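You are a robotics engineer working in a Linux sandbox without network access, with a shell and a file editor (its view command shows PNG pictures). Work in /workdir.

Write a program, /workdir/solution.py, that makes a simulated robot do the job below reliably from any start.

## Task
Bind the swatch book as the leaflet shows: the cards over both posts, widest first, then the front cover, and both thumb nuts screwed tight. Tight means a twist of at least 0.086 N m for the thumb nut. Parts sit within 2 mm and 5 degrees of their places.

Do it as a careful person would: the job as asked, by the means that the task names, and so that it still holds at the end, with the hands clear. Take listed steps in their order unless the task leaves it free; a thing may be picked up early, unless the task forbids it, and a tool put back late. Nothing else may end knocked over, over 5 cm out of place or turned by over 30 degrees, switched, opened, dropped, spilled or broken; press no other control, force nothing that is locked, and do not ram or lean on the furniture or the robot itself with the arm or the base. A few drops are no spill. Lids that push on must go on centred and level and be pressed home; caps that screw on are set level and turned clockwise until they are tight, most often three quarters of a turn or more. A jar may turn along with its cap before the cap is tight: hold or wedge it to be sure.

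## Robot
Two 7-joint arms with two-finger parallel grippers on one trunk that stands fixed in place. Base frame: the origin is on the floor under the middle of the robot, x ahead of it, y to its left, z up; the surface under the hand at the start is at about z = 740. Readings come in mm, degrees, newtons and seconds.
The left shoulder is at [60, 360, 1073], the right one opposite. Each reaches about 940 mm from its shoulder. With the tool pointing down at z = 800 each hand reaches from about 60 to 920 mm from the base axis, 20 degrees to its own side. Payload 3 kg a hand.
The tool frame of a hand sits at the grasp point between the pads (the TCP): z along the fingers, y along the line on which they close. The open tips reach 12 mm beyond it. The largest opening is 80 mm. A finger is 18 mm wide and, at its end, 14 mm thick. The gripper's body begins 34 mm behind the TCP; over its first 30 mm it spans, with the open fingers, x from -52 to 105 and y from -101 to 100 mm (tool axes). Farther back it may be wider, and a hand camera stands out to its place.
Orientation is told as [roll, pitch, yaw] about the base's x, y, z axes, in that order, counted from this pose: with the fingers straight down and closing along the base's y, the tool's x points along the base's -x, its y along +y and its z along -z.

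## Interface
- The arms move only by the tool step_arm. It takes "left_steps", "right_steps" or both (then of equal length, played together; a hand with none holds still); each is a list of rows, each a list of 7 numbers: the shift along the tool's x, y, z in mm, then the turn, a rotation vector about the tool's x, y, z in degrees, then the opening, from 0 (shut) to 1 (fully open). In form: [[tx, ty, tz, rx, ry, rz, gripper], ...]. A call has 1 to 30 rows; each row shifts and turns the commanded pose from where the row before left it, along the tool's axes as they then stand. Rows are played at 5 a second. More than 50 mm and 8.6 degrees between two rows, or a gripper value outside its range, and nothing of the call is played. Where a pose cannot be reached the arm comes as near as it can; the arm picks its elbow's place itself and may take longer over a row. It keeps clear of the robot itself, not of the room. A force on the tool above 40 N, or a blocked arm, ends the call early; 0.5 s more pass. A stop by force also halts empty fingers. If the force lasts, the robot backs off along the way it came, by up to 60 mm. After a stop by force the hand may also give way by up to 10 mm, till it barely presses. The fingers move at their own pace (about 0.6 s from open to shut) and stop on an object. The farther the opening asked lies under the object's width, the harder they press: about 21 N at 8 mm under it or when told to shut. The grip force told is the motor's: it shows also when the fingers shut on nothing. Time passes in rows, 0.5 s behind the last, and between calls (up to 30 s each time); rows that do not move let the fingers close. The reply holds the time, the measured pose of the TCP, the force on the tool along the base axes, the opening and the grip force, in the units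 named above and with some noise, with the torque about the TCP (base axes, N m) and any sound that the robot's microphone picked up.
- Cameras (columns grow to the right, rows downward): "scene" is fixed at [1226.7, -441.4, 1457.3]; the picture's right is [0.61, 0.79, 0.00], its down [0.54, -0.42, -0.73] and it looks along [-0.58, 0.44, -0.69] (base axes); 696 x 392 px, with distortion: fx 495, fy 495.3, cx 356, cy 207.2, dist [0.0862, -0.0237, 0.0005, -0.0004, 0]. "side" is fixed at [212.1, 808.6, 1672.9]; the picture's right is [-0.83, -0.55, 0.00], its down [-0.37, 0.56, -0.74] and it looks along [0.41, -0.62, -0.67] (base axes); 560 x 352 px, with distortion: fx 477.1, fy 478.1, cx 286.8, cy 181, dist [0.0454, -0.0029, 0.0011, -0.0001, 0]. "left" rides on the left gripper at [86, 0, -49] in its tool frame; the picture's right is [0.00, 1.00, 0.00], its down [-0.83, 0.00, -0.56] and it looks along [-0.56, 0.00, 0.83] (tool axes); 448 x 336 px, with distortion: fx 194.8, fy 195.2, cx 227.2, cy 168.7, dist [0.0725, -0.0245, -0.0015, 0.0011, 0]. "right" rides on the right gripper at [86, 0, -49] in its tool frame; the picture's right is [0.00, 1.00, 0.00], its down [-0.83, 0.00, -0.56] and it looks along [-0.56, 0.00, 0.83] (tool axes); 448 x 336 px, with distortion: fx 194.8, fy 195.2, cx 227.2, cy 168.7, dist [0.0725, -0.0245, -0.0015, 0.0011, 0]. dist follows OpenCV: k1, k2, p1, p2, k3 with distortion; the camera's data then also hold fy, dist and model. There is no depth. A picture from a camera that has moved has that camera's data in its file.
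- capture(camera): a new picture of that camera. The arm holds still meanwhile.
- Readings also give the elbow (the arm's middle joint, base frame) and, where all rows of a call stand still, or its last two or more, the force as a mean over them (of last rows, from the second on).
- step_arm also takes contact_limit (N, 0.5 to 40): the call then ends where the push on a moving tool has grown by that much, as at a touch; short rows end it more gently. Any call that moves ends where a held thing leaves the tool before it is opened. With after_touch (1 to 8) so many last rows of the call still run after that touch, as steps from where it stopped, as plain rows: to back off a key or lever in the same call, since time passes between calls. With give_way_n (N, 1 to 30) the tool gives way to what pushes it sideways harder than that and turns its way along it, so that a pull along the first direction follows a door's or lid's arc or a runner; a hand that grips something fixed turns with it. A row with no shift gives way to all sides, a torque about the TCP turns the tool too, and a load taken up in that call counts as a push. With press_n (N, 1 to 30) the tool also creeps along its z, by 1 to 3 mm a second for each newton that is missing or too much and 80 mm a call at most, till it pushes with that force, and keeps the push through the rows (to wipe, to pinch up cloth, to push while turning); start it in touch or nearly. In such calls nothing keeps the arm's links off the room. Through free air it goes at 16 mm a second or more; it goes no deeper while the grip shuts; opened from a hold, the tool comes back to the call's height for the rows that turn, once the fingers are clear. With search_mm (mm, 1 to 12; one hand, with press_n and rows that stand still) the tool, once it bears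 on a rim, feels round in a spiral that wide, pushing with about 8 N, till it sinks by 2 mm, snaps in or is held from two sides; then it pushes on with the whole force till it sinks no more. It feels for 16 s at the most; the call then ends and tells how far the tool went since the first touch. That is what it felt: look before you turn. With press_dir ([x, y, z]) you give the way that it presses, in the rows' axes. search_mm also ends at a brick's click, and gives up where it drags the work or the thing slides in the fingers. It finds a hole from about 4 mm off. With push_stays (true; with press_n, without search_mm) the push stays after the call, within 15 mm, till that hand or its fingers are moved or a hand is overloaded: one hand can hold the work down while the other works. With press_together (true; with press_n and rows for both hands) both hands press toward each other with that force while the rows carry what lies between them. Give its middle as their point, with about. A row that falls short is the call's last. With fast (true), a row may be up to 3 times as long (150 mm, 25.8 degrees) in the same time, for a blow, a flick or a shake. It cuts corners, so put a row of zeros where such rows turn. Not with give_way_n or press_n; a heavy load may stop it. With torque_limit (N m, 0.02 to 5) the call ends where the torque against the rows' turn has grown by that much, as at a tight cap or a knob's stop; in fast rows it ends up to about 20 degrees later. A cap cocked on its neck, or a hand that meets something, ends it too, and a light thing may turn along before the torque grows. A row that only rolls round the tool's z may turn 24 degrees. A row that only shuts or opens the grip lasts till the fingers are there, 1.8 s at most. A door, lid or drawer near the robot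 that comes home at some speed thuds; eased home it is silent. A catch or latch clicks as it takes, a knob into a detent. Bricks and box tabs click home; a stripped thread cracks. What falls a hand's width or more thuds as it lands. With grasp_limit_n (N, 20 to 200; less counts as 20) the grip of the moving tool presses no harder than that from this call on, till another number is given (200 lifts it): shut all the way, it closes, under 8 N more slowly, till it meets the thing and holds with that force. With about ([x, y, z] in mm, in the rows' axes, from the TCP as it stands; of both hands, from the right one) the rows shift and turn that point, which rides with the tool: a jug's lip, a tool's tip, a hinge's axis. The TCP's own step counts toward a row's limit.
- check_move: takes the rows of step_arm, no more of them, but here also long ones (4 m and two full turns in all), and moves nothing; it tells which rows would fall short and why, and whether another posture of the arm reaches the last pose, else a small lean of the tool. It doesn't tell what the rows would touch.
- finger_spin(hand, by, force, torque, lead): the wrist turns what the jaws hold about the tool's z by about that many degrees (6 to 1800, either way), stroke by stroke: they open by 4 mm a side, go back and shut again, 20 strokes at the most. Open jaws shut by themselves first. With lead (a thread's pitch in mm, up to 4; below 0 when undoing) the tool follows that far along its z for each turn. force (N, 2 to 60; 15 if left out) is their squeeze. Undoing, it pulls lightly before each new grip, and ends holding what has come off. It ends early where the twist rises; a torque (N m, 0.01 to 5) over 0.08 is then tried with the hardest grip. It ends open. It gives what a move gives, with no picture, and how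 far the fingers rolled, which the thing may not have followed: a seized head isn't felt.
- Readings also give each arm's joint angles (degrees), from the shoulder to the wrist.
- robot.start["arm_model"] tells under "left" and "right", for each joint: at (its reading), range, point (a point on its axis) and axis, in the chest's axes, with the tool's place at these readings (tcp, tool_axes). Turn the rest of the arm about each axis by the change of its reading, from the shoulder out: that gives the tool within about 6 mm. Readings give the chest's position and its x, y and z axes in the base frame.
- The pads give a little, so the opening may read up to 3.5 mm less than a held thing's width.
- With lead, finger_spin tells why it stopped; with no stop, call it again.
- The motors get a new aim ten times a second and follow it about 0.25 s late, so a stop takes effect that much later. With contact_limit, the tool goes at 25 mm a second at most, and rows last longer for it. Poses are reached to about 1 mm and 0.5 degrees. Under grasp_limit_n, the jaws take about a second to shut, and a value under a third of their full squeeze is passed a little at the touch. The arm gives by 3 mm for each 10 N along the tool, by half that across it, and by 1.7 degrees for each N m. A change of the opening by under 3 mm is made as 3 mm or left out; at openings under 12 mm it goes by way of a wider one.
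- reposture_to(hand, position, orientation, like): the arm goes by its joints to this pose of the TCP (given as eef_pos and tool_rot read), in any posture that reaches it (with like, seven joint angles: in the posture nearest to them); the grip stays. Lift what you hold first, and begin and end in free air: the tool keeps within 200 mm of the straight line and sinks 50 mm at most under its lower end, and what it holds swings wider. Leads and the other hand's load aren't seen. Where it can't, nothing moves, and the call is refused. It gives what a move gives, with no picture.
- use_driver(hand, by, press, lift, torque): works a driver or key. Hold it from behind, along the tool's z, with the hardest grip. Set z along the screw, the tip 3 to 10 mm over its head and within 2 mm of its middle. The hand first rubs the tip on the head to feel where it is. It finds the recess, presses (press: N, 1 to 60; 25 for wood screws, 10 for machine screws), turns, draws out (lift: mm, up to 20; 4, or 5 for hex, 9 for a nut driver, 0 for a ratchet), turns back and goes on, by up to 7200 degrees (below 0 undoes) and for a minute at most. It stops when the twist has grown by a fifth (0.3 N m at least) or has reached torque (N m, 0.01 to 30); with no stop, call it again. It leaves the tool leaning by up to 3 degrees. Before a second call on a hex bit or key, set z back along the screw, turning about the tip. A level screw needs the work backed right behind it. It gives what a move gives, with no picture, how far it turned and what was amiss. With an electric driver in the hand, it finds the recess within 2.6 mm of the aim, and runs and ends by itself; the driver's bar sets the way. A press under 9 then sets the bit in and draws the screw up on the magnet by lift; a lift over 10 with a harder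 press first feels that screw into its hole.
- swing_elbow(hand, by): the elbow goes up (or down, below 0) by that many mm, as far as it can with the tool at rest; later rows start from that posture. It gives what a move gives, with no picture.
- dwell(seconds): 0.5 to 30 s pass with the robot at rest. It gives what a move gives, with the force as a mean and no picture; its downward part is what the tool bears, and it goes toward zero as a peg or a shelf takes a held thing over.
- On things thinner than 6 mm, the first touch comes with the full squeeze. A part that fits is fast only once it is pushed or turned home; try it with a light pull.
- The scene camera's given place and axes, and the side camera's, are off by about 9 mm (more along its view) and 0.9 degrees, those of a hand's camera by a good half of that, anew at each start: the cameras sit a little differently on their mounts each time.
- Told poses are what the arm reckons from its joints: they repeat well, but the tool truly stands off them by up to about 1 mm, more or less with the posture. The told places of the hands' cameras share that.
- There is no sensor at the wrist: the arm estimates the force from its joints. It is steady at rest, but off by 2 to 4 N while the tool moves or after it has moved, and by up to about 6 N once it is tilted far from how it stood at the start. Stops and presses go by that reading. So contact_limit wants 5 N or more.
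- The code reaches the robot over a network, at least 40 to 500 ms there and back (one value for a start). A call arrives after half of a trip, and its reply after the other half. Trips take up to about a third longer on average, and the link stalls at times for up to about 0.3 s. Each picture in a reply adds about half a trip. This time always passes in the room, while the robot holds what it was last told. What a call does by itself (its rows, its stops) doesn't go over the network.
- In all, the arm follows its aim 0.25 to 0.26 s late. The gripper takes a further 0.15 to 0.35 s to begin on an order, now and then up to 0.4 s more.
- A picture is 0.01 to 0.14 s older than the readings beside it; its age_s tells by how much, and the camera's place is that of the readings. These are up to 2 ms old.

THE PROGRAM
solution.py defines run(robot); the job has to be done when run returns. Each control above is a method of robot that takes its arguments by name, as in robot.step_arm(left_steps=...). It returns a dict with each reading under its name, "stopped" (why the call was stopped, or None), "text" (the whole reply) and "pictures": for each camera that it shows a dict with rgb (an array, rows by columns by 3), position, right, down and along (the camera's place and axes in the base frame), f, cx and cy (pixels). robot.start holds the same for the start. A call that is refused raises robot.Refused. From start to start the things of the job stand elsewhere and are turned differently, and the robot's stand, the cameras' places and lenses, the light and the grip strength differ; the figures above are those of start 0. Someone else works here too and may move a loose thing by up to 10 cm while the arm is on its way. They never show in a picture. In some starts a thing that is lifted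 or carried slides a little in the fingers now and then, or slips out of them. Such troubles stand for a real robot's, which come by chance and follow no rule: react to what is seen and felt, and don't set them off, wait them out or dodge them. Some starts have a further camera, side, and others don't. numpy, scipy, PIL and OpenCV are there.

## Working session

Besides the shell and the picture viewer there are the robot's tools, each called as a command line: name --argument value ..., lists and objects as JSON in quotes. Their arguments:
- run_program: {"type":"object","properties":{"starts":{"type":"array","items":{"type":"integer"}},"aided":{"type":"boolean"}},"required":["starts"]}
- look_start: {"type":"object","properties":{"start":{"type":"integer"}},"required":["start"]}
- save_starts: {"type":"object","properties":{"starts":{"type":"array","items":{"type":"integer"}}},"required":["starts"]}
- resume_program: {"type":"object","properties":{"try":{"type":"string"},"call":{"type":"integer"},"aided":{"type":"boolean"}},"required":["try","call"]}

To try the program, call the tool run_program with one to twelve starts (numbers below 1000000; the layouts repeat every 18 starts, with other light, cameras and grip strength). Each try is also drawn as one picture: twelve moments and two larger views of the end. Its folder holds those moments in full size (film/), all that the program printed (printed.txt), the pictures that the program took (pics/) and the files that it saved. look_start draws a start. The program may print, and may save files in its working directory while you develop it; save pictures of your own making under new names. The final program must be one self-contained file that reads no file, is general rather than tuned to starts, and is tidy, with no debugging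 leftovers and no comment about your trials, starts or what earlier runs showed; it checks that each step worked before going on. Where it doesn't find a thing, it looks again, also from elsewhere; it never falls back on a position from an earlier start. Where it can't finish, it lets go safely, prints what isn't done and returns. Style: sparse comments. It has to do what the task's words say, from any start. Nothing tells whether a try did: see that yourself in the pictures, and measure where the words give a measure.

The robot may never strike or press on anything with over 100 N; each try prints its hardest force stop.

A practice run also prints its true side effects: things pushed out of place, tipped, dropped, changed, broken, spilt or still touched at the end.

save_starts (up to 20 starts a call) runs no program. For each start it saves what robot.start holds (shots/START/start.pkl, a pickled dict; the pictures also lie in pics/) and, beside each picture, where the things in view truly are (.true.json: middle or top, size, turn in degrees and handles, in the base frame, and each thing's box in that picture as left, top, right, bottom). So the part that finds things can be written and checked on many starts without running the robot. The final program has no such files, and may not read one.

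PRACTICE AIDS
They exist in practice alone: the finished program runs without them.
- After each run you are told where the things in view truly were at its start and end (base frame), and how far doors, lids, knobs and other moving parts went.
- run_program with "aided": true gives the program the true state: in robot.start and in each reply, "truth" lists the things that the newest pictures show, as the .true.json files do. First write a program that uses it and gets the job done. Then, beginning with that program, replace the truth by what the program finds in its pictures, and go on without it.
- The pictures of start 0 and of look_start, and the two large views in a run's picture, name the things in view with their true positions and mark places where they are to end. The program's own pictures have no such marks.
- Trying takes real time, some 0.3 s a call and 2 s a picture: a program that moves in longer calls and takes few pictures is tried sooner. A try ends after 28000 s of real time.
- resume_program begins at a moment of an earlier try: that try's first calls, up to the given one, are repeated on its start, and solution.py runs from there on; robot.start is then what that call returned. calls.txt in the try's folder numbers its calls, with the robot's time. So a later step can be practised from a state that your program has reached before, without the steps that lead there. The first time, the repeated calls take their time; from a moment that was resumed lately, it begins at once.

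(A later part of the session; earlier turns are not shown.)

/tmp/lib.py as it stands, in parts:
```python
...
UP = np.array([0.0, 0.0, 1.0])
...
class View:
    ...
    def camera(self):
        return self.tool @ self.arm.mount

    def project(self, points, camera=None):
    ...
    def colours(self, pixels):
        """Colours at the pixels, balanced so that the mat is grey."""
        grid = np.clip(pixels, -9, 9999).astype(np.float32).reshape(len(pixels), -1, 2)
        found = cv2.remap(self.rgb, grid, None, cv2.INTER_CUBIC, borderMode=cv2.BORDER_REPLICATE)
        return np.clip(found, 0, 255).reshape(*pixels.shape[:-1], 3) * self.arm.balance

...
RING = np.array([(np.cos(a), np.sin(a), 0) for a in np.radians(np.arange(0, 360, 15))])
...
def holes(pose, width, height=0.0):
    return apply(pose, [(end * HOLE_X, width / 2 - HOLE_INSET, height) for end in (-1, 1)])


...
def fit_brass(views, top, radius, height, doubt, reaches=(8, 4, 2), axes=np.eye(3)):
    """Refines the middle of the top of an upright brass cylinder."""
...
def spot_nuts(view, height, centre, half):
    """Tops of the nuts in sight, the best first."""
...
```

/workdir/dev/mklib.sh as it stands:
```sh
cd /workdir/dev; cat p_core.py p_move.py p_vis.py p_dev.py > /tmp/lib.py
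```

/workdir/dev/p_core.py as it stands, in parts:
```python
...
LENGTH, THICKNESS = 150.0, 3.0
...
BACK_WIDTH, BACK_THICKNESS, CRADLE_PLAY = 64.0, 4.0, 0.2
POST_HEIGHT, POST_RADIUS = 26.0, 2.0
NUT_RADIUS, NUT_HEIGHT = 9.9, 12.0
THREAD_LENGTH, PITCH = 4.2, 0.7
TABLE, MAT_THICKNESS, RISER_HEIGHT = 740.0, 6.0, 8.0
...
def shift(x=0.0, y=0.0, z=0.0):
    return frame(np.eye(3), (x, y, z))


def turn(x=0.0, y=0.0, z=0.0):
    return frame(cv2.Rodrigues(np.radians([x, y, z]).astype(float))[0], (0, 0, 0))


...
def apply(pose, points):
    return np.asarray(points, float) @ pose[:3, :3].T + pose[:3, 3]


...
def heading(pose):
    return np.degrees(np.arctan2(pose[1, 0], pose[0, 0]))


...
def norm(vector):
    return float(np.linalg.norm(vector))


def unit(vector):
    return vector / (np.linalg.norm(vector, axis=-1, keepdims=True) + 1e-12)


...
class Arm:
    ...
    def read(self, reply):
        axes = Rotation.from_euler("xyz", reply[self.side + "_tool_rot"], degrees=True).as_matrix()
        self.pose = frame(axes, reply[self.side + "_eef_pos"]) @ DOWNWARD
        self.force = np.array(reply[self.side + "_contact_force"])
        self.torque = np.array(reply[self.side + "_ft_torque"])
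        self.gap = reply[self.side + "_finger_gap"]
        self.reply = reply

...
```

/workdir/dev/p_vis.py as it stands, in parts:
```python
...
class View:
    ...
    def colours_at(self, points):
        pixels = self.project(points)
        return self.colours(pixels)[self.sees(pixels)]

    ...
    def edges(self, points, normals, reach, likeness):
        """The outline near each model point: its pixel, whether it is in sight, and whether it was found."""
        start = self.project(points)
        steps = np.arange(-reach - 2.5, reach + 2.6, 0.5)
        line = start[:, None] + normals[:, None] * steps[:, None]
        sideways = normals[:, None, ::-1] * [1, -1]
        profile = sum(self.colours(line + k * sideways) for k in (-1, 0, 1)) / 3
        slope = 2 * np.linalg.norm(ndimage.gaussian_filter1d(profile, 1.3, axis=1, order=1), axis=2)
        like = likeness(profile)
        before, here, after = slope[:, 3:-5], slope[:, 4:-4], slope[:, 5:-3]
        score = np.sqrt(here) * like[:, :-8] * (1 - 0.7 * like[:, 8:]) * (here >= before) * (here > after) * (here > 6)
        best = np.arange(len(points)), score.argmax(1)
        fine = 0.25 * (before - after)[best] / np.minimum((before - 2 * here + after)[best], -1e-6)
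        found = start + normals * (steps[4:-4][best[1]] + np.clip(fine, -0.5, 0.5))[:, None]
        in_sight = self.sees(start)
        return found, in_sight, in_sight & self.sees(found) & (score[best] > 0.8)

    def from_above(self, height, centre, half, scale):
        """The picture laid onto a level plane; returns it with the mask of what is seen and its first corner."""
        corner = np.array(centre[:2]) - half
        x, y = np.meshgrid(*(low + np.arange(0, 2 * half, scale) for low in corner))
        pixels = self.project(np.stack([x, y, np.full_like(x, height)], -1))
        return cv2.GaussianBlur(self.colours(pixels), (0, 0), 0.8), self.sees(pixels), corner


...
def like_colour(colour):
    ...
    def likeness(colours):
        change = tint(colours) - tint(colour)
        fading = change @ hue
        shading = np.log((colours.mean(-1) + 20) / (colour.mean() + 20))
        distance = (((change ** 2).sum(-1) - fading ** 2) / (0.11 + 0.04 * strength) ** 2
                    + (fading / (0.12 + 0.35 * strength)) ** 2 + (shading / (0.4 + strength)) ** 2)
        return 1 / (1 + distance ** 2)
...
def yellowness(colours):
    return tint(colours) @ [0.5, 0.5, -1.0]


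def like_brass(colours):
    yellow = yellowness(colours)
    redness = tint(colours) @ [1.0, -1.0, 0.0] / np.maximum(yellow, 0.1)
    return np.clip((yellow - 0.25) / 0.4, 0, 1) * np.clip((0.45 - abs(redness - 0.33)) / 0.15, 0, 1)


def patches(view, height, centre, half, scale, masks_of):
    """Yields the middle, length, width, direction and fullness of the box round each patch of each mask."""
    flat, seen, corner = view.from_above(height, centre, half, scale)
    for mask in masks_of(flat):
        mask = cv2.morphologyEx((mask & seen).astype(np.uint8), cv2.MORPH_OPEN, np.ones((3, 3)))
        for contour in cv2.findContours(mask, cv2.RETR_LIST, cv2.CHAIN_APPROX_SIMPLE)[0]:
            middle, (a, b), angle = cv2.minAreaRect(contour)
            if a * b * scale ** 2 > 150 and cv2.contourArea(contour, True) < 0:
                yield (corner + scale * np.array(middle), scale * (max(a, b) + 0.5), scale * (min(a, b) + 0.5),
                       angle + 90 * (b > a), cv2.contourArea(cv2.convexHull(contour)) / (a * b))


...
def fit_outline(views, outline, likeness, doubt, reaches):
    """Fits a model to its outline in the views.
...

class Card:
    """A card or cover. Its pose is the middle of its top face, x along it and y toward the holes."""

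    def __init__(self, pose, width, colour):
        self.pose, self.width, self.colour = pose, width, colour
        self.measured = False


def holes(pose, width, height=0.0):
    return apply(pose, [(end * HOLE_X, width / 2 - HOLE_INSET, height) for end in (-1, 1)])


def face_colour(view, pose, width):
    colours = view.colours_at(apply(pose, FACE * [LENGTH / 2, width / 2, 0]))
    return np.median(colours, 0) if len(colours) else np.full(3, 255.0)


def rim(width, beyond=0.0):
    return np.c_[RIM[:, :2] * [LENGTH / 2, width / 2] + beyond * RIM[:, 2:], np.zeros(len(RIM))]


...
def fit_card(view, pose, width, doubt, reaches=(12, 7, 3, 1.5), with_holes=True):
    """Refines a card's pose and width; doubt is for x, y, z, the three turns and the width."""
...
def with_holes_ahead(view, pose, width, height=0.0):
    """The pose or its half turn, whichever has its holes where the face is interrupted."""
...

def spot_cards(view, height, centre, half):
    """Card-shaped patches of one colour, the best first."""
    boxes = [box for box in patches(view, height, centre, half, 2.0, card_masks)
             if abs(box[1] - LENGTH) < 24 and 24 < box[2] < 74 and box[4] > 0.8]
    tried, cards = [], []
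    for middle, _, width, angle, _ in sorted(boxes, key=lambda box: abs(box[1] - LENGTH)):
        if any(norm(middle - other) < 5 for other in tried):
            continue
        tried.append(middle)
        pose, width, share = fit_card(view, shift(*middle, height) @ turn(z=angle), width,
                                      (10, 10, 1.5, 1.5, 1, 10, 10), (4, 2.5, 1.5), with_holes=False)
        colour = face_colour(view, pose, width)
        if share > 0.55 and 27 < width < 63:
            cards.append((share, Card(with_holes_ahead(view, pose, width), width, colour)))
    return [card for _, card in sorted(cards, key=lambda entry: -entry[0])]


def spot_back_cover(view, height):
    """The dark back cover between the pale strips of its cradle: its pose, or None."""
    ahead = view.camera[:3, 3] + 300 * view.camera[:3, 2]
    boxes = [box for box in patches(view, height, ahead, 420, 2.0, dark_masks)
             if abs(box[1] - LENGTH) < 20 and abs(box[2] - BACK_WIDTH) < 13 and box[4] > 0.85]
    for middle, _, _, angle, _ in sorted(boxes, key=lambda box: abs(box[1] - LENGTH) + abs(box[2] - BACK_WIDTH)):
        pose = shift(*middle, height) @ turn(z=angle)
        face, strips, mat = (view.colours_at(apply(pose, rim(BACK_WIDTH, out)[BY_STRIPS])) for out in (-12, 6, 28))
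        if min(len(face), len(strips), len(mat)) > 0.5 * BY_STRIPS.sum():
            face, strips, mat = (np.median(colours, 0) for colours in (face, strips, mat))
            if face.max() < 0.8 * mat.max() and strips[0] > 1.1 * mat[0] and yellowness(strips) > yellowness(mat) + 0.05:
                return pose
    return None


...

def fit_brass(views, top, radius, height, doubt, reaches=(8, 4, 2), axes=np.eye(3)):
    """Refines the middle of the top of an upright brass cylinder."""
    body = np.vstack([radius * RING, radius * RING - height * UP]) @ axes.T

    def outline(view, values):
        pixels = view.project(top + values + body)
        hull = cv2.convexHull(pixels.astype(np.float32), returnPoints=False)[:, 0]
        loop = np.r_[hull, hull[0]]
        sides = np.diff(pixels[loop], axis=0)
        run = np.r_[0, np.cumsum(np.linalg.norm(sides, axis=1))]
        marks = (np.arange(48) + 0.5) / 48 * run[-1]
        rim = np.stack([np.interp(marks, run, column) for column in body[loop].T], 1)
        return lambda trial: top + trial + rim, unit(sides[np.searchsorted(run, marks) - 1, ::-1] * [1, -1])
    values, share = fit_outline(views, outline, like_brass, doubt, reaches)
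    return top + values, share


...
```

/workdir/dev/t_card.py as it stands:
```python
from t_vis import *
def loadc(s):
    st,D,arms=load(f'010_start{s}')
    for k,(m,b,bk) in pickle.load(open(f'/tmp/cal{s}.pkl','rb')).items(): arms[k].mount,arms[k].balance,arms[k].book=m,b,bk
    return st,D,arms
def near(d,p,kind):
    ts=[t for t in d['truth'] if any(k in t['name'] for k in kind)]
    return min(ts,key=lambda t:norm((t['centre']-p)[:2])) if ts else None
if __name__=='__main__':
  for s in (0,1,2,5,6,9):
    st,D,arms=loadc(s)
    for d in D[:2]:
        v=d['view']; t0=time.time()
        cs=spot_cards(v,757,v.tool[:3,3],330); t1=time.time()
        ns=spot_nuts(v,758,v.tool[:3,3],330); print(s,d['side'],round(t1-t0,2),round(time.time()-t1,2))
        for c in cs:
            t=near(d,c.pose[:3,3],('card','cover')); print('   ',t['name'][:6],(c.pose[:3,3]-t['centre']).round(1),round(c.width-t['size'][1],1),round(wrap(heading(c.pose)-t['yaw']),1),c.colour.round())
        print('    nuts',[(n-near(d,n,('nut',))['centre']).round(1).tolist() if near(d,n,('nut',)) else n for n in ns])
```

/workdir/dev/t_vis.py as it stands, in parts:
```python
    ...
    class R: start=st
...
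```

View /tmp/m.png

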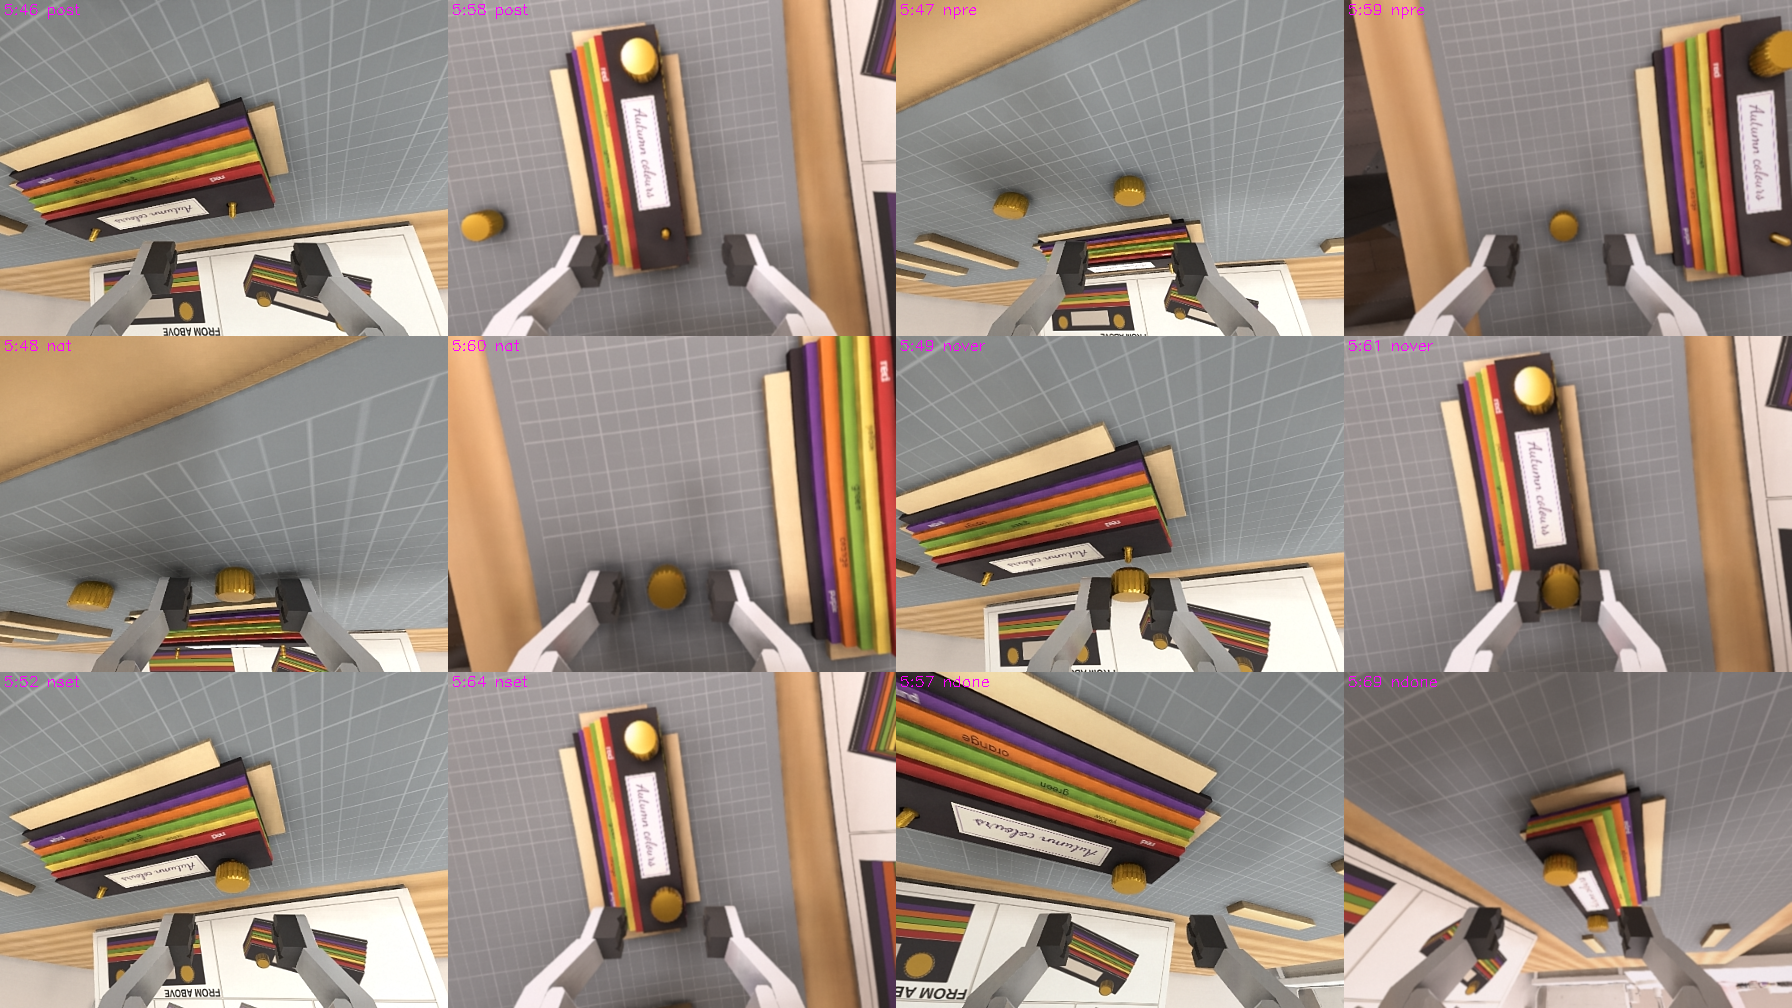

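```bash
cd /workdir/dev; cat > t_nut.py <<'E'
from t_card import *
import collections
rng=np.random.default_rng(0); R=collections.defaultdict(list)
for s in (0,1,2,5,6,9):
    st,D,arms=loadc(s)
    for i,d in enumerate(D):
        v=d['view']; a=v.arm; hi='hi' if v.camera[2,2]<-.9 else 'lo'
        bc=np.array([t for t in st['truth'] if t['name']=='back cover'][0]['centre'])-[0,0,11]; off=a.book[:3,3]-bc
        if d['tag']=='post':
            p=min(holes(a.book,64,25),key=lambda p:norm(p-v.tool[:3,3]))
            q,sh=fit_brass([v],p+rng.normal(size=3)*[1,1,0],2.0,7,(3,3,.05),(5,3,1.5)); row=[*(q-p),sh]
        elif d['tag'][0]=='n':
            t=near(d,v.tool[:3,3],('nut',))
            if t is None: continue
            p=np.array(t['centre'])+[0,0,6]+off
            fixed=d['tag'] in('npre','nat')
            q,sh=fit_brass([v],p+rng.normal(size=3)*[1.5,1.5,0],NUT_RADIUS,12,(5,5,.05)); row=[*(q-p),sh]
            if d['tag']=='npre':
                f=spot_nuts(v,758,v.tool[:3,3],130)
                if not any(norm(x-p)<3 for x in f): print('not spotted',s,i)
        else: continue
        if row[3]<.7 or norm(row[:3])>2.5: print(s,i,d['tag'],hi,np.round(row,1))
        else: R[d['tag'],hi].append(row)
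for k in sorted(R): r=np.array(R[k]); print(k,len(r),r.mean(0).round(2),r.std(0).round(1))
E
python3 t_nut.py | tail -50
```

```text
5 68 nturn lo [2.5 5.2 0.  0.5]
5 69 ndone lo [1.4 2.6 0.  0.5]
6 47 npre lo [ 1.8 -1.1 -0.   0.6]
6 48 nat lo [ 1.8 -1.  -0.   0.6]
6 49 nover lo [ 2.8 -0.9 -0.   0.4]
6 50 ntouch lo [ 3.3 -0.8 -0.   0.5]
6 51 nseat lo [-0.4 -2.1  0.   0.4]
6 52 nset lo [ 2.7 -1.2 -0.   0.5]
6 53 nturn lo [3.2 0.4 0.  0.5]
6 54 nturn lo [4.4 2.2 0.  0.6]
6 55 nturn lo [4.5 3.  0.  0.5]
6 56 nturn lo [ 4.   1.3 -0.   0.5]
6 57 ndone lo [3.3 1.3 0.  0.6]
6 60 npre hi [-0.   1.  -0.   0.6]
6 61 nat hi [ 0.5  0.9 -0.   0.5]
6 62 nover hi [-0.   0.4 -0.   0.4]
6 63 ntouch hi [ 0.1 -0.5 -0.   0.5]
6 64 nseat hi [ 0.4  0.8 -0.   0.5]
6 66 nturn lo [-0.2  0.6  0.   0.4]
6 67 nturn lo [ 0.2  1.4 -0.   0.4]
6 68 nturn lo [2.  5.2 0.  0.4]
6 69 nturn lo [3.2 6.4 0.  0.5]
6 70 ndone lo [1.7 3.2 0.  0.5]
not spotted 9 47
9 47 npre lo [ 2.7  1.7 -0.   0.6]
9 48 nat lo [ 3.5  2.1 -0.   0.5]
9 49 nover lo [ 2.8  1.3 -0.   0.6]
9 50 ntouch lo [5.6 2.9 0.  0.7]
9 51 nseat lo [ 4.5  2.7 -0.   0.7]
9 52 nset lo [ 2.   1.7 -0.   0.5]
9 53 nturn lo [0.4 2.1 0.  0.7]
9 54 nturn lo [-0.1  3.7  0.   0.7]
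9 55 nturn lo [ 1.3  6.7 -0.   0.5]
9 56 nturn lo [ 2.3  6.3 -0.   0.5]
9 57 ndone lo [1.2 4.8 0.  0.6]
not spotted 9 59
9 59 npre hi [-0.2 -0.7 -0.   0.5]
9 60 nat hi [-0.  -0.5 -0.   0.4]
9 61 nover hi [-0.   0.8 -0.   0.6]
9 62 ntouch hi [ 0.2 -0.2 -0.   0.7]
9 63 nseat hi [-0.5 -0.6 -0.   0.7]
9 65 nturn lo [-0.1  3.5 -0.   0.7]
9 66 nturn lo [ 1.6  5.6 -0.   0.5]
9 67 nturn lo [1.3 5.3 0.  0.6]
9 68 nturn lo [1.6 5.5 0.  0.5]
9 69 ndone lo [1.7 3.8 0.  0.5]
('npre', 'hi') 1 [-0.41 -1.75 -0.    0.71] [0. 0. 0. 0.]
('nset', 'hi') 5 [-0.31  0.06 -0.    0.77] [0.3 0.6 0.  0. ]
('post', 'hi') 6 [ 0.41 -0.01 -0.    0.8 ] [0.5 0.8 0.  0.1]
('post', 'lo') 5 [-0.27  0.01 -0.    0.82] [0.7 0.4 0.  0.1]
```

```bash
cd /workdir/dev; cat > /tmp/a.py <<'E'
import sys; sys.path.insert(0,'/workdir/dev')
from t_card import *
import lib
rows=[]
for s in (0,1,2,5,6,9):
    st,D,arms=loadc(s); ims=[]
    ids=[i for tag in ('npre','nat','nover','nset','ndone') for i in [j for j,d in enumerate(D) if d['tag']==tag][-2:]]
    for i in ids:
        d=D[i]; v=d['view']; a=v.arm
        bc=np.array([t for t in st['truth'] if t['name']=='back cover'][0]['centre'])-[0,0,11]; off=a.book[:3,3]-bc
        t=near(d,v.tool[:3,3],('nut',)); p=np.array(t['centre'])+[0,0,6]+off
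        c=v.project(p-[0,0,6]); x,y=np.meshgrid(np.arange(-30,30,1/3),np.arange(-30,30,1/3))
        col=v.colours(np.stack([x,y],-1)+c); im=np.clip(col,0,255).astype(np.uint8)
        for q in v.project(np.vstack([p+9.9*RING,p+9.9*RING-12*UP])): cv2.circle(im,tuple(((q-c+30)*3).round().astype(int).tolist()),0,(255,0,255),-1)
        ims.append(im[...,::-1])
    while len(ims)<10: ims.append(0*ims[0])
    rows.append(np.hstack(ims))
cv2.imwrite('/tmp/m.png',np.vstack(rows))
E
python3 /tmp/a.py
```

```text
(no output)
```

View /tmp/m.png

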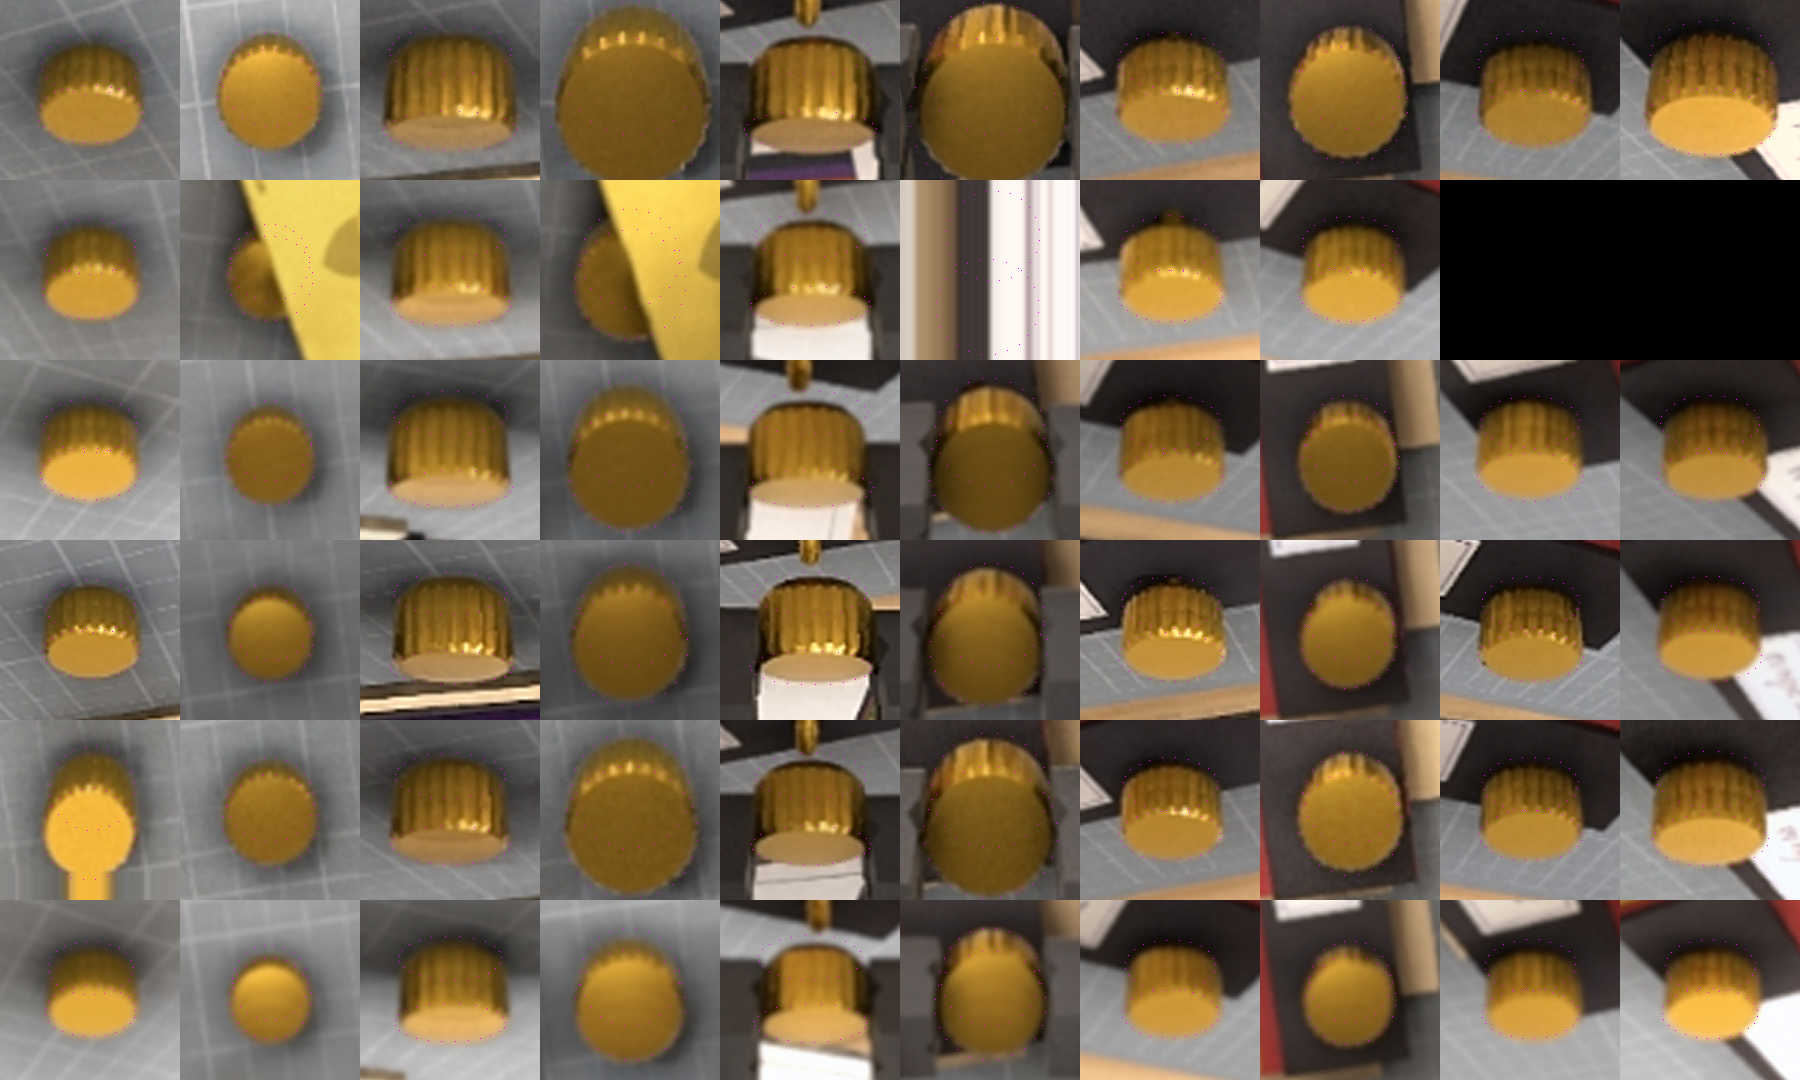

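```bash
cd /workdir/dev; python3 - <<'E'
p='/workdir/dev/p_vis.py'; s=open(p).read()
s=s.replace('''        slope = 2 * np.linalg.norm(ndimage.gaussian_filter1d(profile, 1.3, axis=1, order=1), axis=2)
        like = likeness(profile)
''','''        like = likeness(profile)
        if likeness is like_brass:
            profile = 100 * yellowness(profile)[..., None]
        slope = 2 * np.linalg.norm(ndimage.gaussian_filter1d(profile, 1.3, axis=1, order=1), axis=2)
''')
open(p,'w').write(s)
E
sh mklib.sh; cat > /tmp/b.py <<'E'
import sys; sys.path.insert(0,'/workdir/dev')
from t_card import *
import collections
Q=[]
for s in (0,2,5,6,9):
    st,D,arms=loadc(s)
    for i,d in enumerate(D):
        v=d['view']; a=v.arm; hi='hi' if v.camera[2,2]<-.9 else 'lo'
        bc=np.array([t for t in st['truth'] if t['name']=='back cover'][0]['centre'])-[0,0,11]; off=a.book[:3,3]-bc
        if d['tag'] in('npre','nat','nset','ndone'):
            t=near(d,v.tool[:3,3],('nut',)); Q.append((v,np.array(t['centre'])+[0,0,6]+off,d['tag']+hi))
for r,h in ((9.9,12),(9.9,11),(9.6,12),(9.6,11),(9.6,10.3),(9.3,11)):
    R=collections.defaultdict(list)
    for v,p,k in Q:
        q,sh=fit_brass([v],p,r,h,(5,5,.05)); fw=unit((p-v.camera[:3,3])*[1,1,0]); R[k].append([(q-p)@fw,(q-p)@np.cross(UP,fw),sh])
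    print(r,h)
    for k in sorted(R): x=np.array(R[k]); print(' ',k,x.mean(0).round(2)[[0,2]],x.std(0).round(1)[:2],end='')
    print()
E
python3 /tmp/b.py
```

```text
9.9 12
  nathi [-1.06  0.4 ] [0.4 0.4]  natlo [3.61 0.55] [0.4 0.4]  ndonelo [2.26 0.57] [0.7 0.4]  nprehi [-0.45  0.58] [1.3 0.1]  nprelo [3.22 0.62] [0.3 0.3]  nsethi [0.02 0.48] [1.3 0.3]  nsetlo [1.29 0.5 ] [0.4 0.3]
9.9 11
  nathi [-1.05  0.42] [0.4 0.4]  natlo [1.29 0.62] [0.4 0.4]  ndonelo [0.85 0.54] [0.8 0.4]  nprehi [-0.56  0.58] [1.  0.1]  nprelo [1.92 0.6 ] [0.3 0.3]  nsethi [0.05 0.51] [1.2 0.3]  nsetlo [-0.19  0.63] [0.3 0.2]
9.6 12
  nathi [-0.74  0.58] [0.5 0.3]  natlo [2.91 0.56] [0.3 0.4]  ndonelo [1.84 0.6 ] [0.7 0.4]  nprehi [-0.2   0.68] [1.  0.1]  nprelo [2.73 0.64] [0.3 0.3]  nsethi [0.29 0.52] [1.2 0.3]  nsetlo [0.76 0.61] [0.4 0.2]
9.6 11
  nathi [-0.7   0.58] [0.5 0.3]  natlo [0.6  0.78] [0.4 0.4]  ndonelo [0.36 0.75] [0.7 0.4]  nprehi [-0.29  0.69] [0.8 0.1]  nprelo [1.45 0.65] [0.3 0.3]  nsethi [0.29 0.56] [1.1 0.2]  nsetlo [-0.63  0.86] [0.3 0.2]
9.6 10.3
  nathi [-0.68  0.58] [0.5 0.3]  natlo [-0.38  0.82] [0.8 0.3]  ndonelo [-0.45  0.85] [0.8 0.4]  nprehi [-0.36  0.7 ] [0.7 0.1]  nprelo [0.52 0.8 ] [0.3 0.3]  nsethi [0.17 0.61] [1.  0.2]  nsetlo [-1.19  0.9 ] [0.2 0.2]
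9.3 11
  nathi [-0.34  0.74] [0.5 0.3]  natlo [0.36 0.82] [0.6 0.4]  ndonelo [0.01 0.86] [0.8 0.4]  nprehi [-0.03  0.74] [0.7 0.1]  nprelo [0.95 0.79] [0.3 0.3]  nsethi [0.32 0.61] [1.  0.3]  nsetlo [-0.72  0.92] [0.2 0.2]
```

```bash
cd /workdir/dev; sed -i 's/^for r,h in .*/for r,h in ((9.2,10.7),(9.0,11),(9.0,10.6),(8.8,11)):/' /tmp/b.py; python3 /tmp/b.py
```

```text
9.2 10.7
  nathi [-0.2   0.85] [0.5 0.3]  natlo [-0.11  0.82] [0.7 0.4]  ndonelo [-0.31  0.88] [0.8 0.4]  nprehi [0.04 0.78] [0.6 0.1]  nprelo [0.45 0.93] [0.3 0.3]  nsethi [0.27 0.63] [0.9 0.3]  nsetlo [-0.97  0.9 ] [0.2 0.2]
9.0 11
  nathi [-0.01  0.84] [0.5 0.3]  natlo [0.28 0.67] [0.7 0.4]  ndonelo [-0.1  0.8] [0.8 0.4]  nprehi [0.26 0.83] [0.6 0.1]  nprelo [0.59 0.82] [0.3 0.3]  nsethi [0.33 0.6 ] [0.8 0.3]  nsetlo [-0.75  0.82] [0.2 0.3]
9.0 10.6
  nathi [-0.05  0.85] [0.5 0.3]  natlo [-0.28  0.73] [0.9 0.4]  ndonelo [-0.48  0.8 ] [0.8 0.4]  nprehi [0.21 0.86] [0.6 0.1]  nprelo [0.28 0.82] [0.4 0.3]  nsethi [0.23 0.59] [0.7 0.3]  nsetlo [-1.16  0.79] [0.3 0.3]
8.8 11
  nathi [0.09 0.73] [0.6 0.3]  natlo [0.23 0.68] [0.8 0.6]  ndonelo [-0.19  0.72] [0.8 0.4]  nprehi [0.35 0.79] [0.7 0.1]  nprelo [0.54 0.75] [0.4 0.3]  nsethi [0.31 0.58] [0.6 0.3]  nsetlo [-0.92  0.72] [0.3 0.3]
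```

```bash
cd /workdir/dev
python3 - <<'E'
p='/workdir/dev/p_vis.py'; s=open(p).read()
a=s.index("class Card:"); b=s.index("def holes(")
s=s[:a]+'''class Part:
    """A loose thing. Its pose is the middle of its top; a card's has x along it and y toward the holes."""

    def __init__(self, pose, length, width, colour=None):
        self.pose, self.length, self.width, self.colour = pose, length, width, colour
        self.measured = False


'''+s[b:]
a=s.index("def spot_cards("); b=s.index("def spot_back_cover(")
s=s[:a]+'''def card_shapes(view, centre, half):
    """Yields the rough pose, width and colour of each card-shaped patch that stands out from its surroundings."""
    boxes = [box for box in patches(view, centre, half, 2.0, card_masks)
             if abs(box[1] - LENGTH) < 35 and 20 < box[2] < 80 and box[4] > 0.75]
    tried = []
    for middle, length, width, angle, _ in sorted(boxes, key=lambda box: abs(box[1] - LENGTH)):
        if all(norm(middle - other) > 5 for other in tried):
            tried.append(middle)
            pose = shift(*middle) @ turn(z=angle)
            colour = face_colour(view, pose, width)
            around = view.colours_at(apply(pose, rim(width, 12)))
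            if len(around) and like_colour(colour)(around).mean() < 0.4:
                yield pose, width, colour


def spot_cards(view, centre, half):
    """The cards that lie level at the centre's height, each with the share of its outline that agrees."""
    for pose, width, colour in card_shapes(view, centre, half):
        pose, width, share = fit_card(view, pose, width, (10, 10, 2, 1.5, 1, 10, 10), (4, 2.5, 1.5), with_holes=False)
        if share > 0.5 and 27 < width < 63:
            yield share, Part(with_holes_ahead(view, pose, width), LENGTH, width, colour)


def refind(view, card):
    """Updates the card from the view, however it lies in it; tells whether it is there."""
    def guesses():
        yield card.pose
        yield card.pose @ turn(z=180)
        for pose, _, colour in card_shapes(view, card.pose[:3, 3], 220):
            if likeness(colour) > 0.08:
                yield from (pose @ turn(z=flip) @ turn(x=roll) for roll in (0, -22, 22) for flip in (0, 180))
    likeness, best, found = like_colour(card.colour), 0.6, None
    for guess in guesses():
        pose, width, share = fit_card(view, guess, card.width, (10, 10, 10, 8, 8, 10, 0.02 if card.measured else 3))
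        colour = face_colour(view, pose, width)
        if share > best and likeness(colour) > 0.08:
            best, found = share, (pose, card.width if card.measured else width, colour)
        if best > 0.86:
            break
    log('refind', round(best, 2), found and (fmt(found[0]), round(found[1], 1)))  #DEV
    if found:
        card.pose, card.width, card.colour = found
    return found is not None


'''+s[b:]
s=s.replace("def from_above(self, height, centre, half, scale):","def from_above(self, centre, half, scale):").replace("np.full_like(x, height)","np.full_like(x, centre[2])")
s=s.replace('"""The picture laid onto a level plane; returns','"""The picture laid onto the centre\'s level; returns')
s=s.replace("def patches(view, height, centre,","def patches(view, centre,").replace("view.from_above(height, centre,","view.from_above(centre,")
s=s.replace('''                yield (corner + scale * np.array(middle), scale * (max(a, b) + 0.5), scale * (min(a, b) + 0.5),
                       angle + 90 * (b > a), cv2''','''                yield (np.r_[corner + scale * np.array(middle), centre[2]], scale * (max(a, b) + 0.5),
                       scale * (min(a, b) + 0.5), angle + 90 * (b > a), cv2''')
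s=s.replace("patches(view, height, ahead, 420,","patches(view, (*ahead[:2], height), 420,").replace("pose = shift(*middle, height) @ turn(z=angle)","pose = shift(*middle) @ turn(z=angle)")
a=s.index("def fit_brass(")
s=s[:a]+'''def fit_brass(views, top, shape, doubt, reaches=(7, 4, 2)):
    """Refines the middle of the top of an upright brass cylinder; shape is its radius and height."""
    body = np.vstack([shape[0] * RING, shape[0] * RING - shape[1] * UP])

    def outline(view, values):
        pixels = view.project(top + values + body)
        hull = cv2.convexHull(pixels.astype(np.float32), returnPoints=False)[:, 0]
        loop = np.r_[hull, hull[0]]
        sides = np.diff(pixels[loop], axis=0)
        run = np.r_[0, np.cumsum(np.linalg.norm(sides, axis=1))]
        marks = (np.arange(48) + 0.5) / 48 * run[-1]
        points = np.stack([np.interp(marks, run, column) for column in body[loop].T], 1)
        return lambda trial: top + trial + points, unit(sides[np.searchsorted(run, marks) - 1, ::-1] * [1, -1])
    values, share = fit_outline(views, outline, like_brass, doubt, reaches)
    return top + values, share


def spot_nuts(view, centre, half):
    """The nuts whose tops are at about the centre's height, each with the share of its outline that agrees."""
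    def masks(flat):
        yellow = yellowness(flat) * (like_brass(flat) > 0)
        return (yellow > level for level in (0.3, 0.45, 0.6, 0.8, 1.0))
    tried = []
    for middle, length, width, _, _ in patches(view, centre - UP * NUT_HEIGHT / 2, half, 1.5, masks):
        if 12 < width < 30 and 15 < length < 52 and all(norm(middle - other) > 3 for other in tried):
            tried.append(middle)
            top, share = fit_brass([view], middle + UP * NUT_HEIGHT / 2, NUT_SHAPE, (8, 8, 1), (4, 2.5, 1.5))
            face = view.colours_at(top + 5 * RING)
            if share > 0.45 and len(face) and yellowness(face).max() > 0.7:
                yield share, Part(shift(*top), NUT_WIDTH, NUT_WIDTH)
'''
open(p,'w').write(s)
p='/workdir/dev/p_core.py'; s=open(p).read()
s=s.replace('''POST_HEIGHT, POST_RADIUS = 26.0, 2.0
NUT_RADIUS, NUT_HEIGHT = 9.9, 12.0
''','''POST_HEIGHT, NUT_WIDTH, NUT_HEIGHT = 26.0, 20.0, 12.0
POST_SHAPE, NUT_SHAPE = (2.0, 7.0), (9.15, 10.8)  # radius and height of what shows as brass
''')
open(p,'w').write(s)
E
cat > p_dev.py <<'E'
import pickle, time
np.set_printoptions(suppress=True, linewidth=200, precision=2)
KNOWN = ('t:', 'left_', 'right_', 'chest', 'left joints allow', 'right joints allow', 'truth')
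LOG, DATA = [], []
def log(*a): LOG.append(' '.join(str(x) for x in a))
def fmt(p): return f"[{p[0,3]:.1f} {p[1,3]:.1f} {p[2,3]:.1f} h{heading(p):.1f} r{np.degrees(np.arcsin(p[2,1])):.1f} p{np.degrees(np.arcsin(-p[2,0])):.1f}]"
def log_move(a, goal, options):
    L = a.reply; h = a.side
    extra = [l for l in L['text'].split('\n') if not l.startswith(KNOWN)]
    log('   .', h[0], L['t'], L[h+'_eef_pos'], L[h+'_tool_rot'], 'e', (a.pose-goal)[:3, 3].round(1), 'F', L[h+'_contact_force'], 'g', L[h+'_finger_gap'], L[h+'_grasp_force'], *extra)
def keep(a, reply):
    import sys
    f = sys._getframe(2)
    while f.f_code.co_name in ('look_from', '<listcomp>', '<genexpr>'): f = f.f_back
    DATA.append(dict(tag=f.f_code.co_name, side=a.side, pose=a.pose, gap=a.gap, pic=reply['pictures'][a.side], truth=reply.get('truth'), cal=(a.mount, a.balance, a.book)))
    log('#', len(DATA)-1, DATA[-1]['tag'])
def dump(robot):
    open('log.txt', 'w').write('\n'.join(LOG)+'\n'); pickle.dump((robot.start, DATA), open('data.pkl', 'wb'))
E
sh mklib.sh; cat > t_spot.py <<'E'
from t_card import *
for s in (0,1,2,5,6,9):
    st,D,arms=loadc(s)
    for d in D[:2]:
        v=d['view']; c0=np.r_[v.tool[:2,3],757]
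        print(s,d['side'],[(near(d,c.pose[:3,3],('card','cover'))['name'][:3],round(norm((c.pose[:3,3]-near(d,c.pose[:3,3],('card','cover'))['centre'])[:2])),round(c.width),round(float(sh),1)) for sh,c in spot_cards(v,c0,330)],
          [(round(norm((n.pose[:3,3]-near(d,n.pose[:3,3],('nut',))['centre'])[:2])),round(float(sh),1)) for sh,n in spot_nuts(v,c0+UP,330)])
    o=[]
    for d in D:
        if d['tag']=='down':
            v=d['view']; o.append([round(float(like_brass(c).mean()),1) for c in (v.colours_at(p+RING) for p in holes(v.arm.book,64,24.5)) if len(c)])
    print(o)
E
python3 t_spot.py
```

```text
0 left [('ora', 1, 53, 1.0), ('gre', 2, 46, 1.0), ('fro', 3, 39, 1.0), ('bac', 3, 62, 0.9)] [(0, 0.7), (1, 0.7)]
0 right [('yel', 3, 42, 1.0), ('red', 2, 38, 1.0), ('pur', 3, 57, 1.0), ('bac', 5, 61, 0.9)] [(3, 0.8), (2, 0.7)]
[[1.0, 0.9], [1.0, 1.0], [1.0, 1.0], [1.0], [1.0, 1.0], [1.0, 1.0]]
1 left [('red', 3, 36, 1.0), ('ora', 2, 53, 1.0), ('bac', 4, 60, 0.9), ('fro', 2, 33, 1.0), ('bac', 4, 60, 0.9)] [(1, 1.0), (1, 0.7)]
1 right [('pur', 4, 58, 1.0), ('red', 4, 36, 1.0), ('yel', 4, 43, 1.0), ('red', 210, 42, 0.7), ('red', 209, 43, 0.8), ('red', 4, 36, 1.0), ('bac', 29, 61, 0.7)] [(5, 0.7)]
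[[1.0, 1.0], [1.0, 1.0], [1.0, 1.0], [], [1.0, 1.0], [1.0, 0.9]]
2 left [('ora', 0, 53, 1.0), ('gre', 2, 47, 1.0), ('fro', 1, 33, 1.0)] [(3, 0.6)]
2 right [('yel', 4, 42, 1.0), ('red', 2, 38, 1.0), ('pur', 3, 56, 1.0), ('bac', 4, 62, 0.9), ('red', 234, 46, 0.7), ('yel', 4, 42, 1.0)] [(1, 0.8), (1, 0.8)]
[[1.0, 1.0], [1.0, 1.0], [1.0, 1.0], [1.0, 0.9], [1.0, 0.8], [0.9, 0.9]]
5 left [('bac', 3, 62, 0.9), ('gre', 2, 47, 1.0), ('ora', 1, 53, 1.0), ('red', 3, 35, 1.0), ('ora', 132, 28, 0.6), ('fro', 4, 32, 0.8), ('fro', 11, 63, 0.6), ('bac', 223, 37, 0.7), ('bac', 215, 42, 0.7), ('red', 3, 35, 1.0)] [(1, 0.9), (344, 0.6), (1, 0.8)]
5 right [('pur', 3, 58, 1.0), ('red', 2, 37, 1.0), ('yel', 2, 43, 1.0), ('yel', 42, 34, 0.7), ('bac', 5, 61, 0.9), ('red', 245, 47, 0.6), ('red', 245, 47, 0.5)] [(2, 0.7), (2, 0.7)]
[[1.0, 1.0], [1.0, 1.0], [1.0, 1.0], [1.0, 1.0], [1.0, 1.0], [1.0, 1.0]]
6 left [('ora', 1, 53, 1.0), ('gre', 2, 47, 1.0), ('bac', 3, 62, 0.9), ('fro', 1, 32, 1.0)] [(1, 0.7), (1, 0.7)]
6 right [('bac', 3, 62, 1.0), ('yel', 2, 42, 1.0), ('red', 1, 38, 1.0), ('pur', 2, 57, 1.0), ('red', 164, 36, 0.5), ('red', 241, 46, 0.6)] [(1, 0.8), (1, 0.7)]
[[1.0], [1.0, 1.0], [1.0, 1.0], [1.0], [1.0, 1.0], [1.0, 1.0]]
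9 left [('gre', 2, 47, 1.0), ('ora', 0, 53, 1.0), ('fro', 1, 33, 1.0), ('bac', 9, 61, 0.9), ('ora', 8, 53, 0.7)] [(2, 0.6), (2, 0.6)]
9 right [('red', 2, 39, 1.0), ('pur', 2, 57, 1.0), ('bac', 2, 61, 0.9), ('yel', 4, 43, 1.0)] [(2, 0.6), (2, 0.7)]
[[1.0, 1.0], [1.0, 1.0], [1.0, 1.0], [1.0, 1.0], [1.0, 1.0], [1.0, 1.0]]
```

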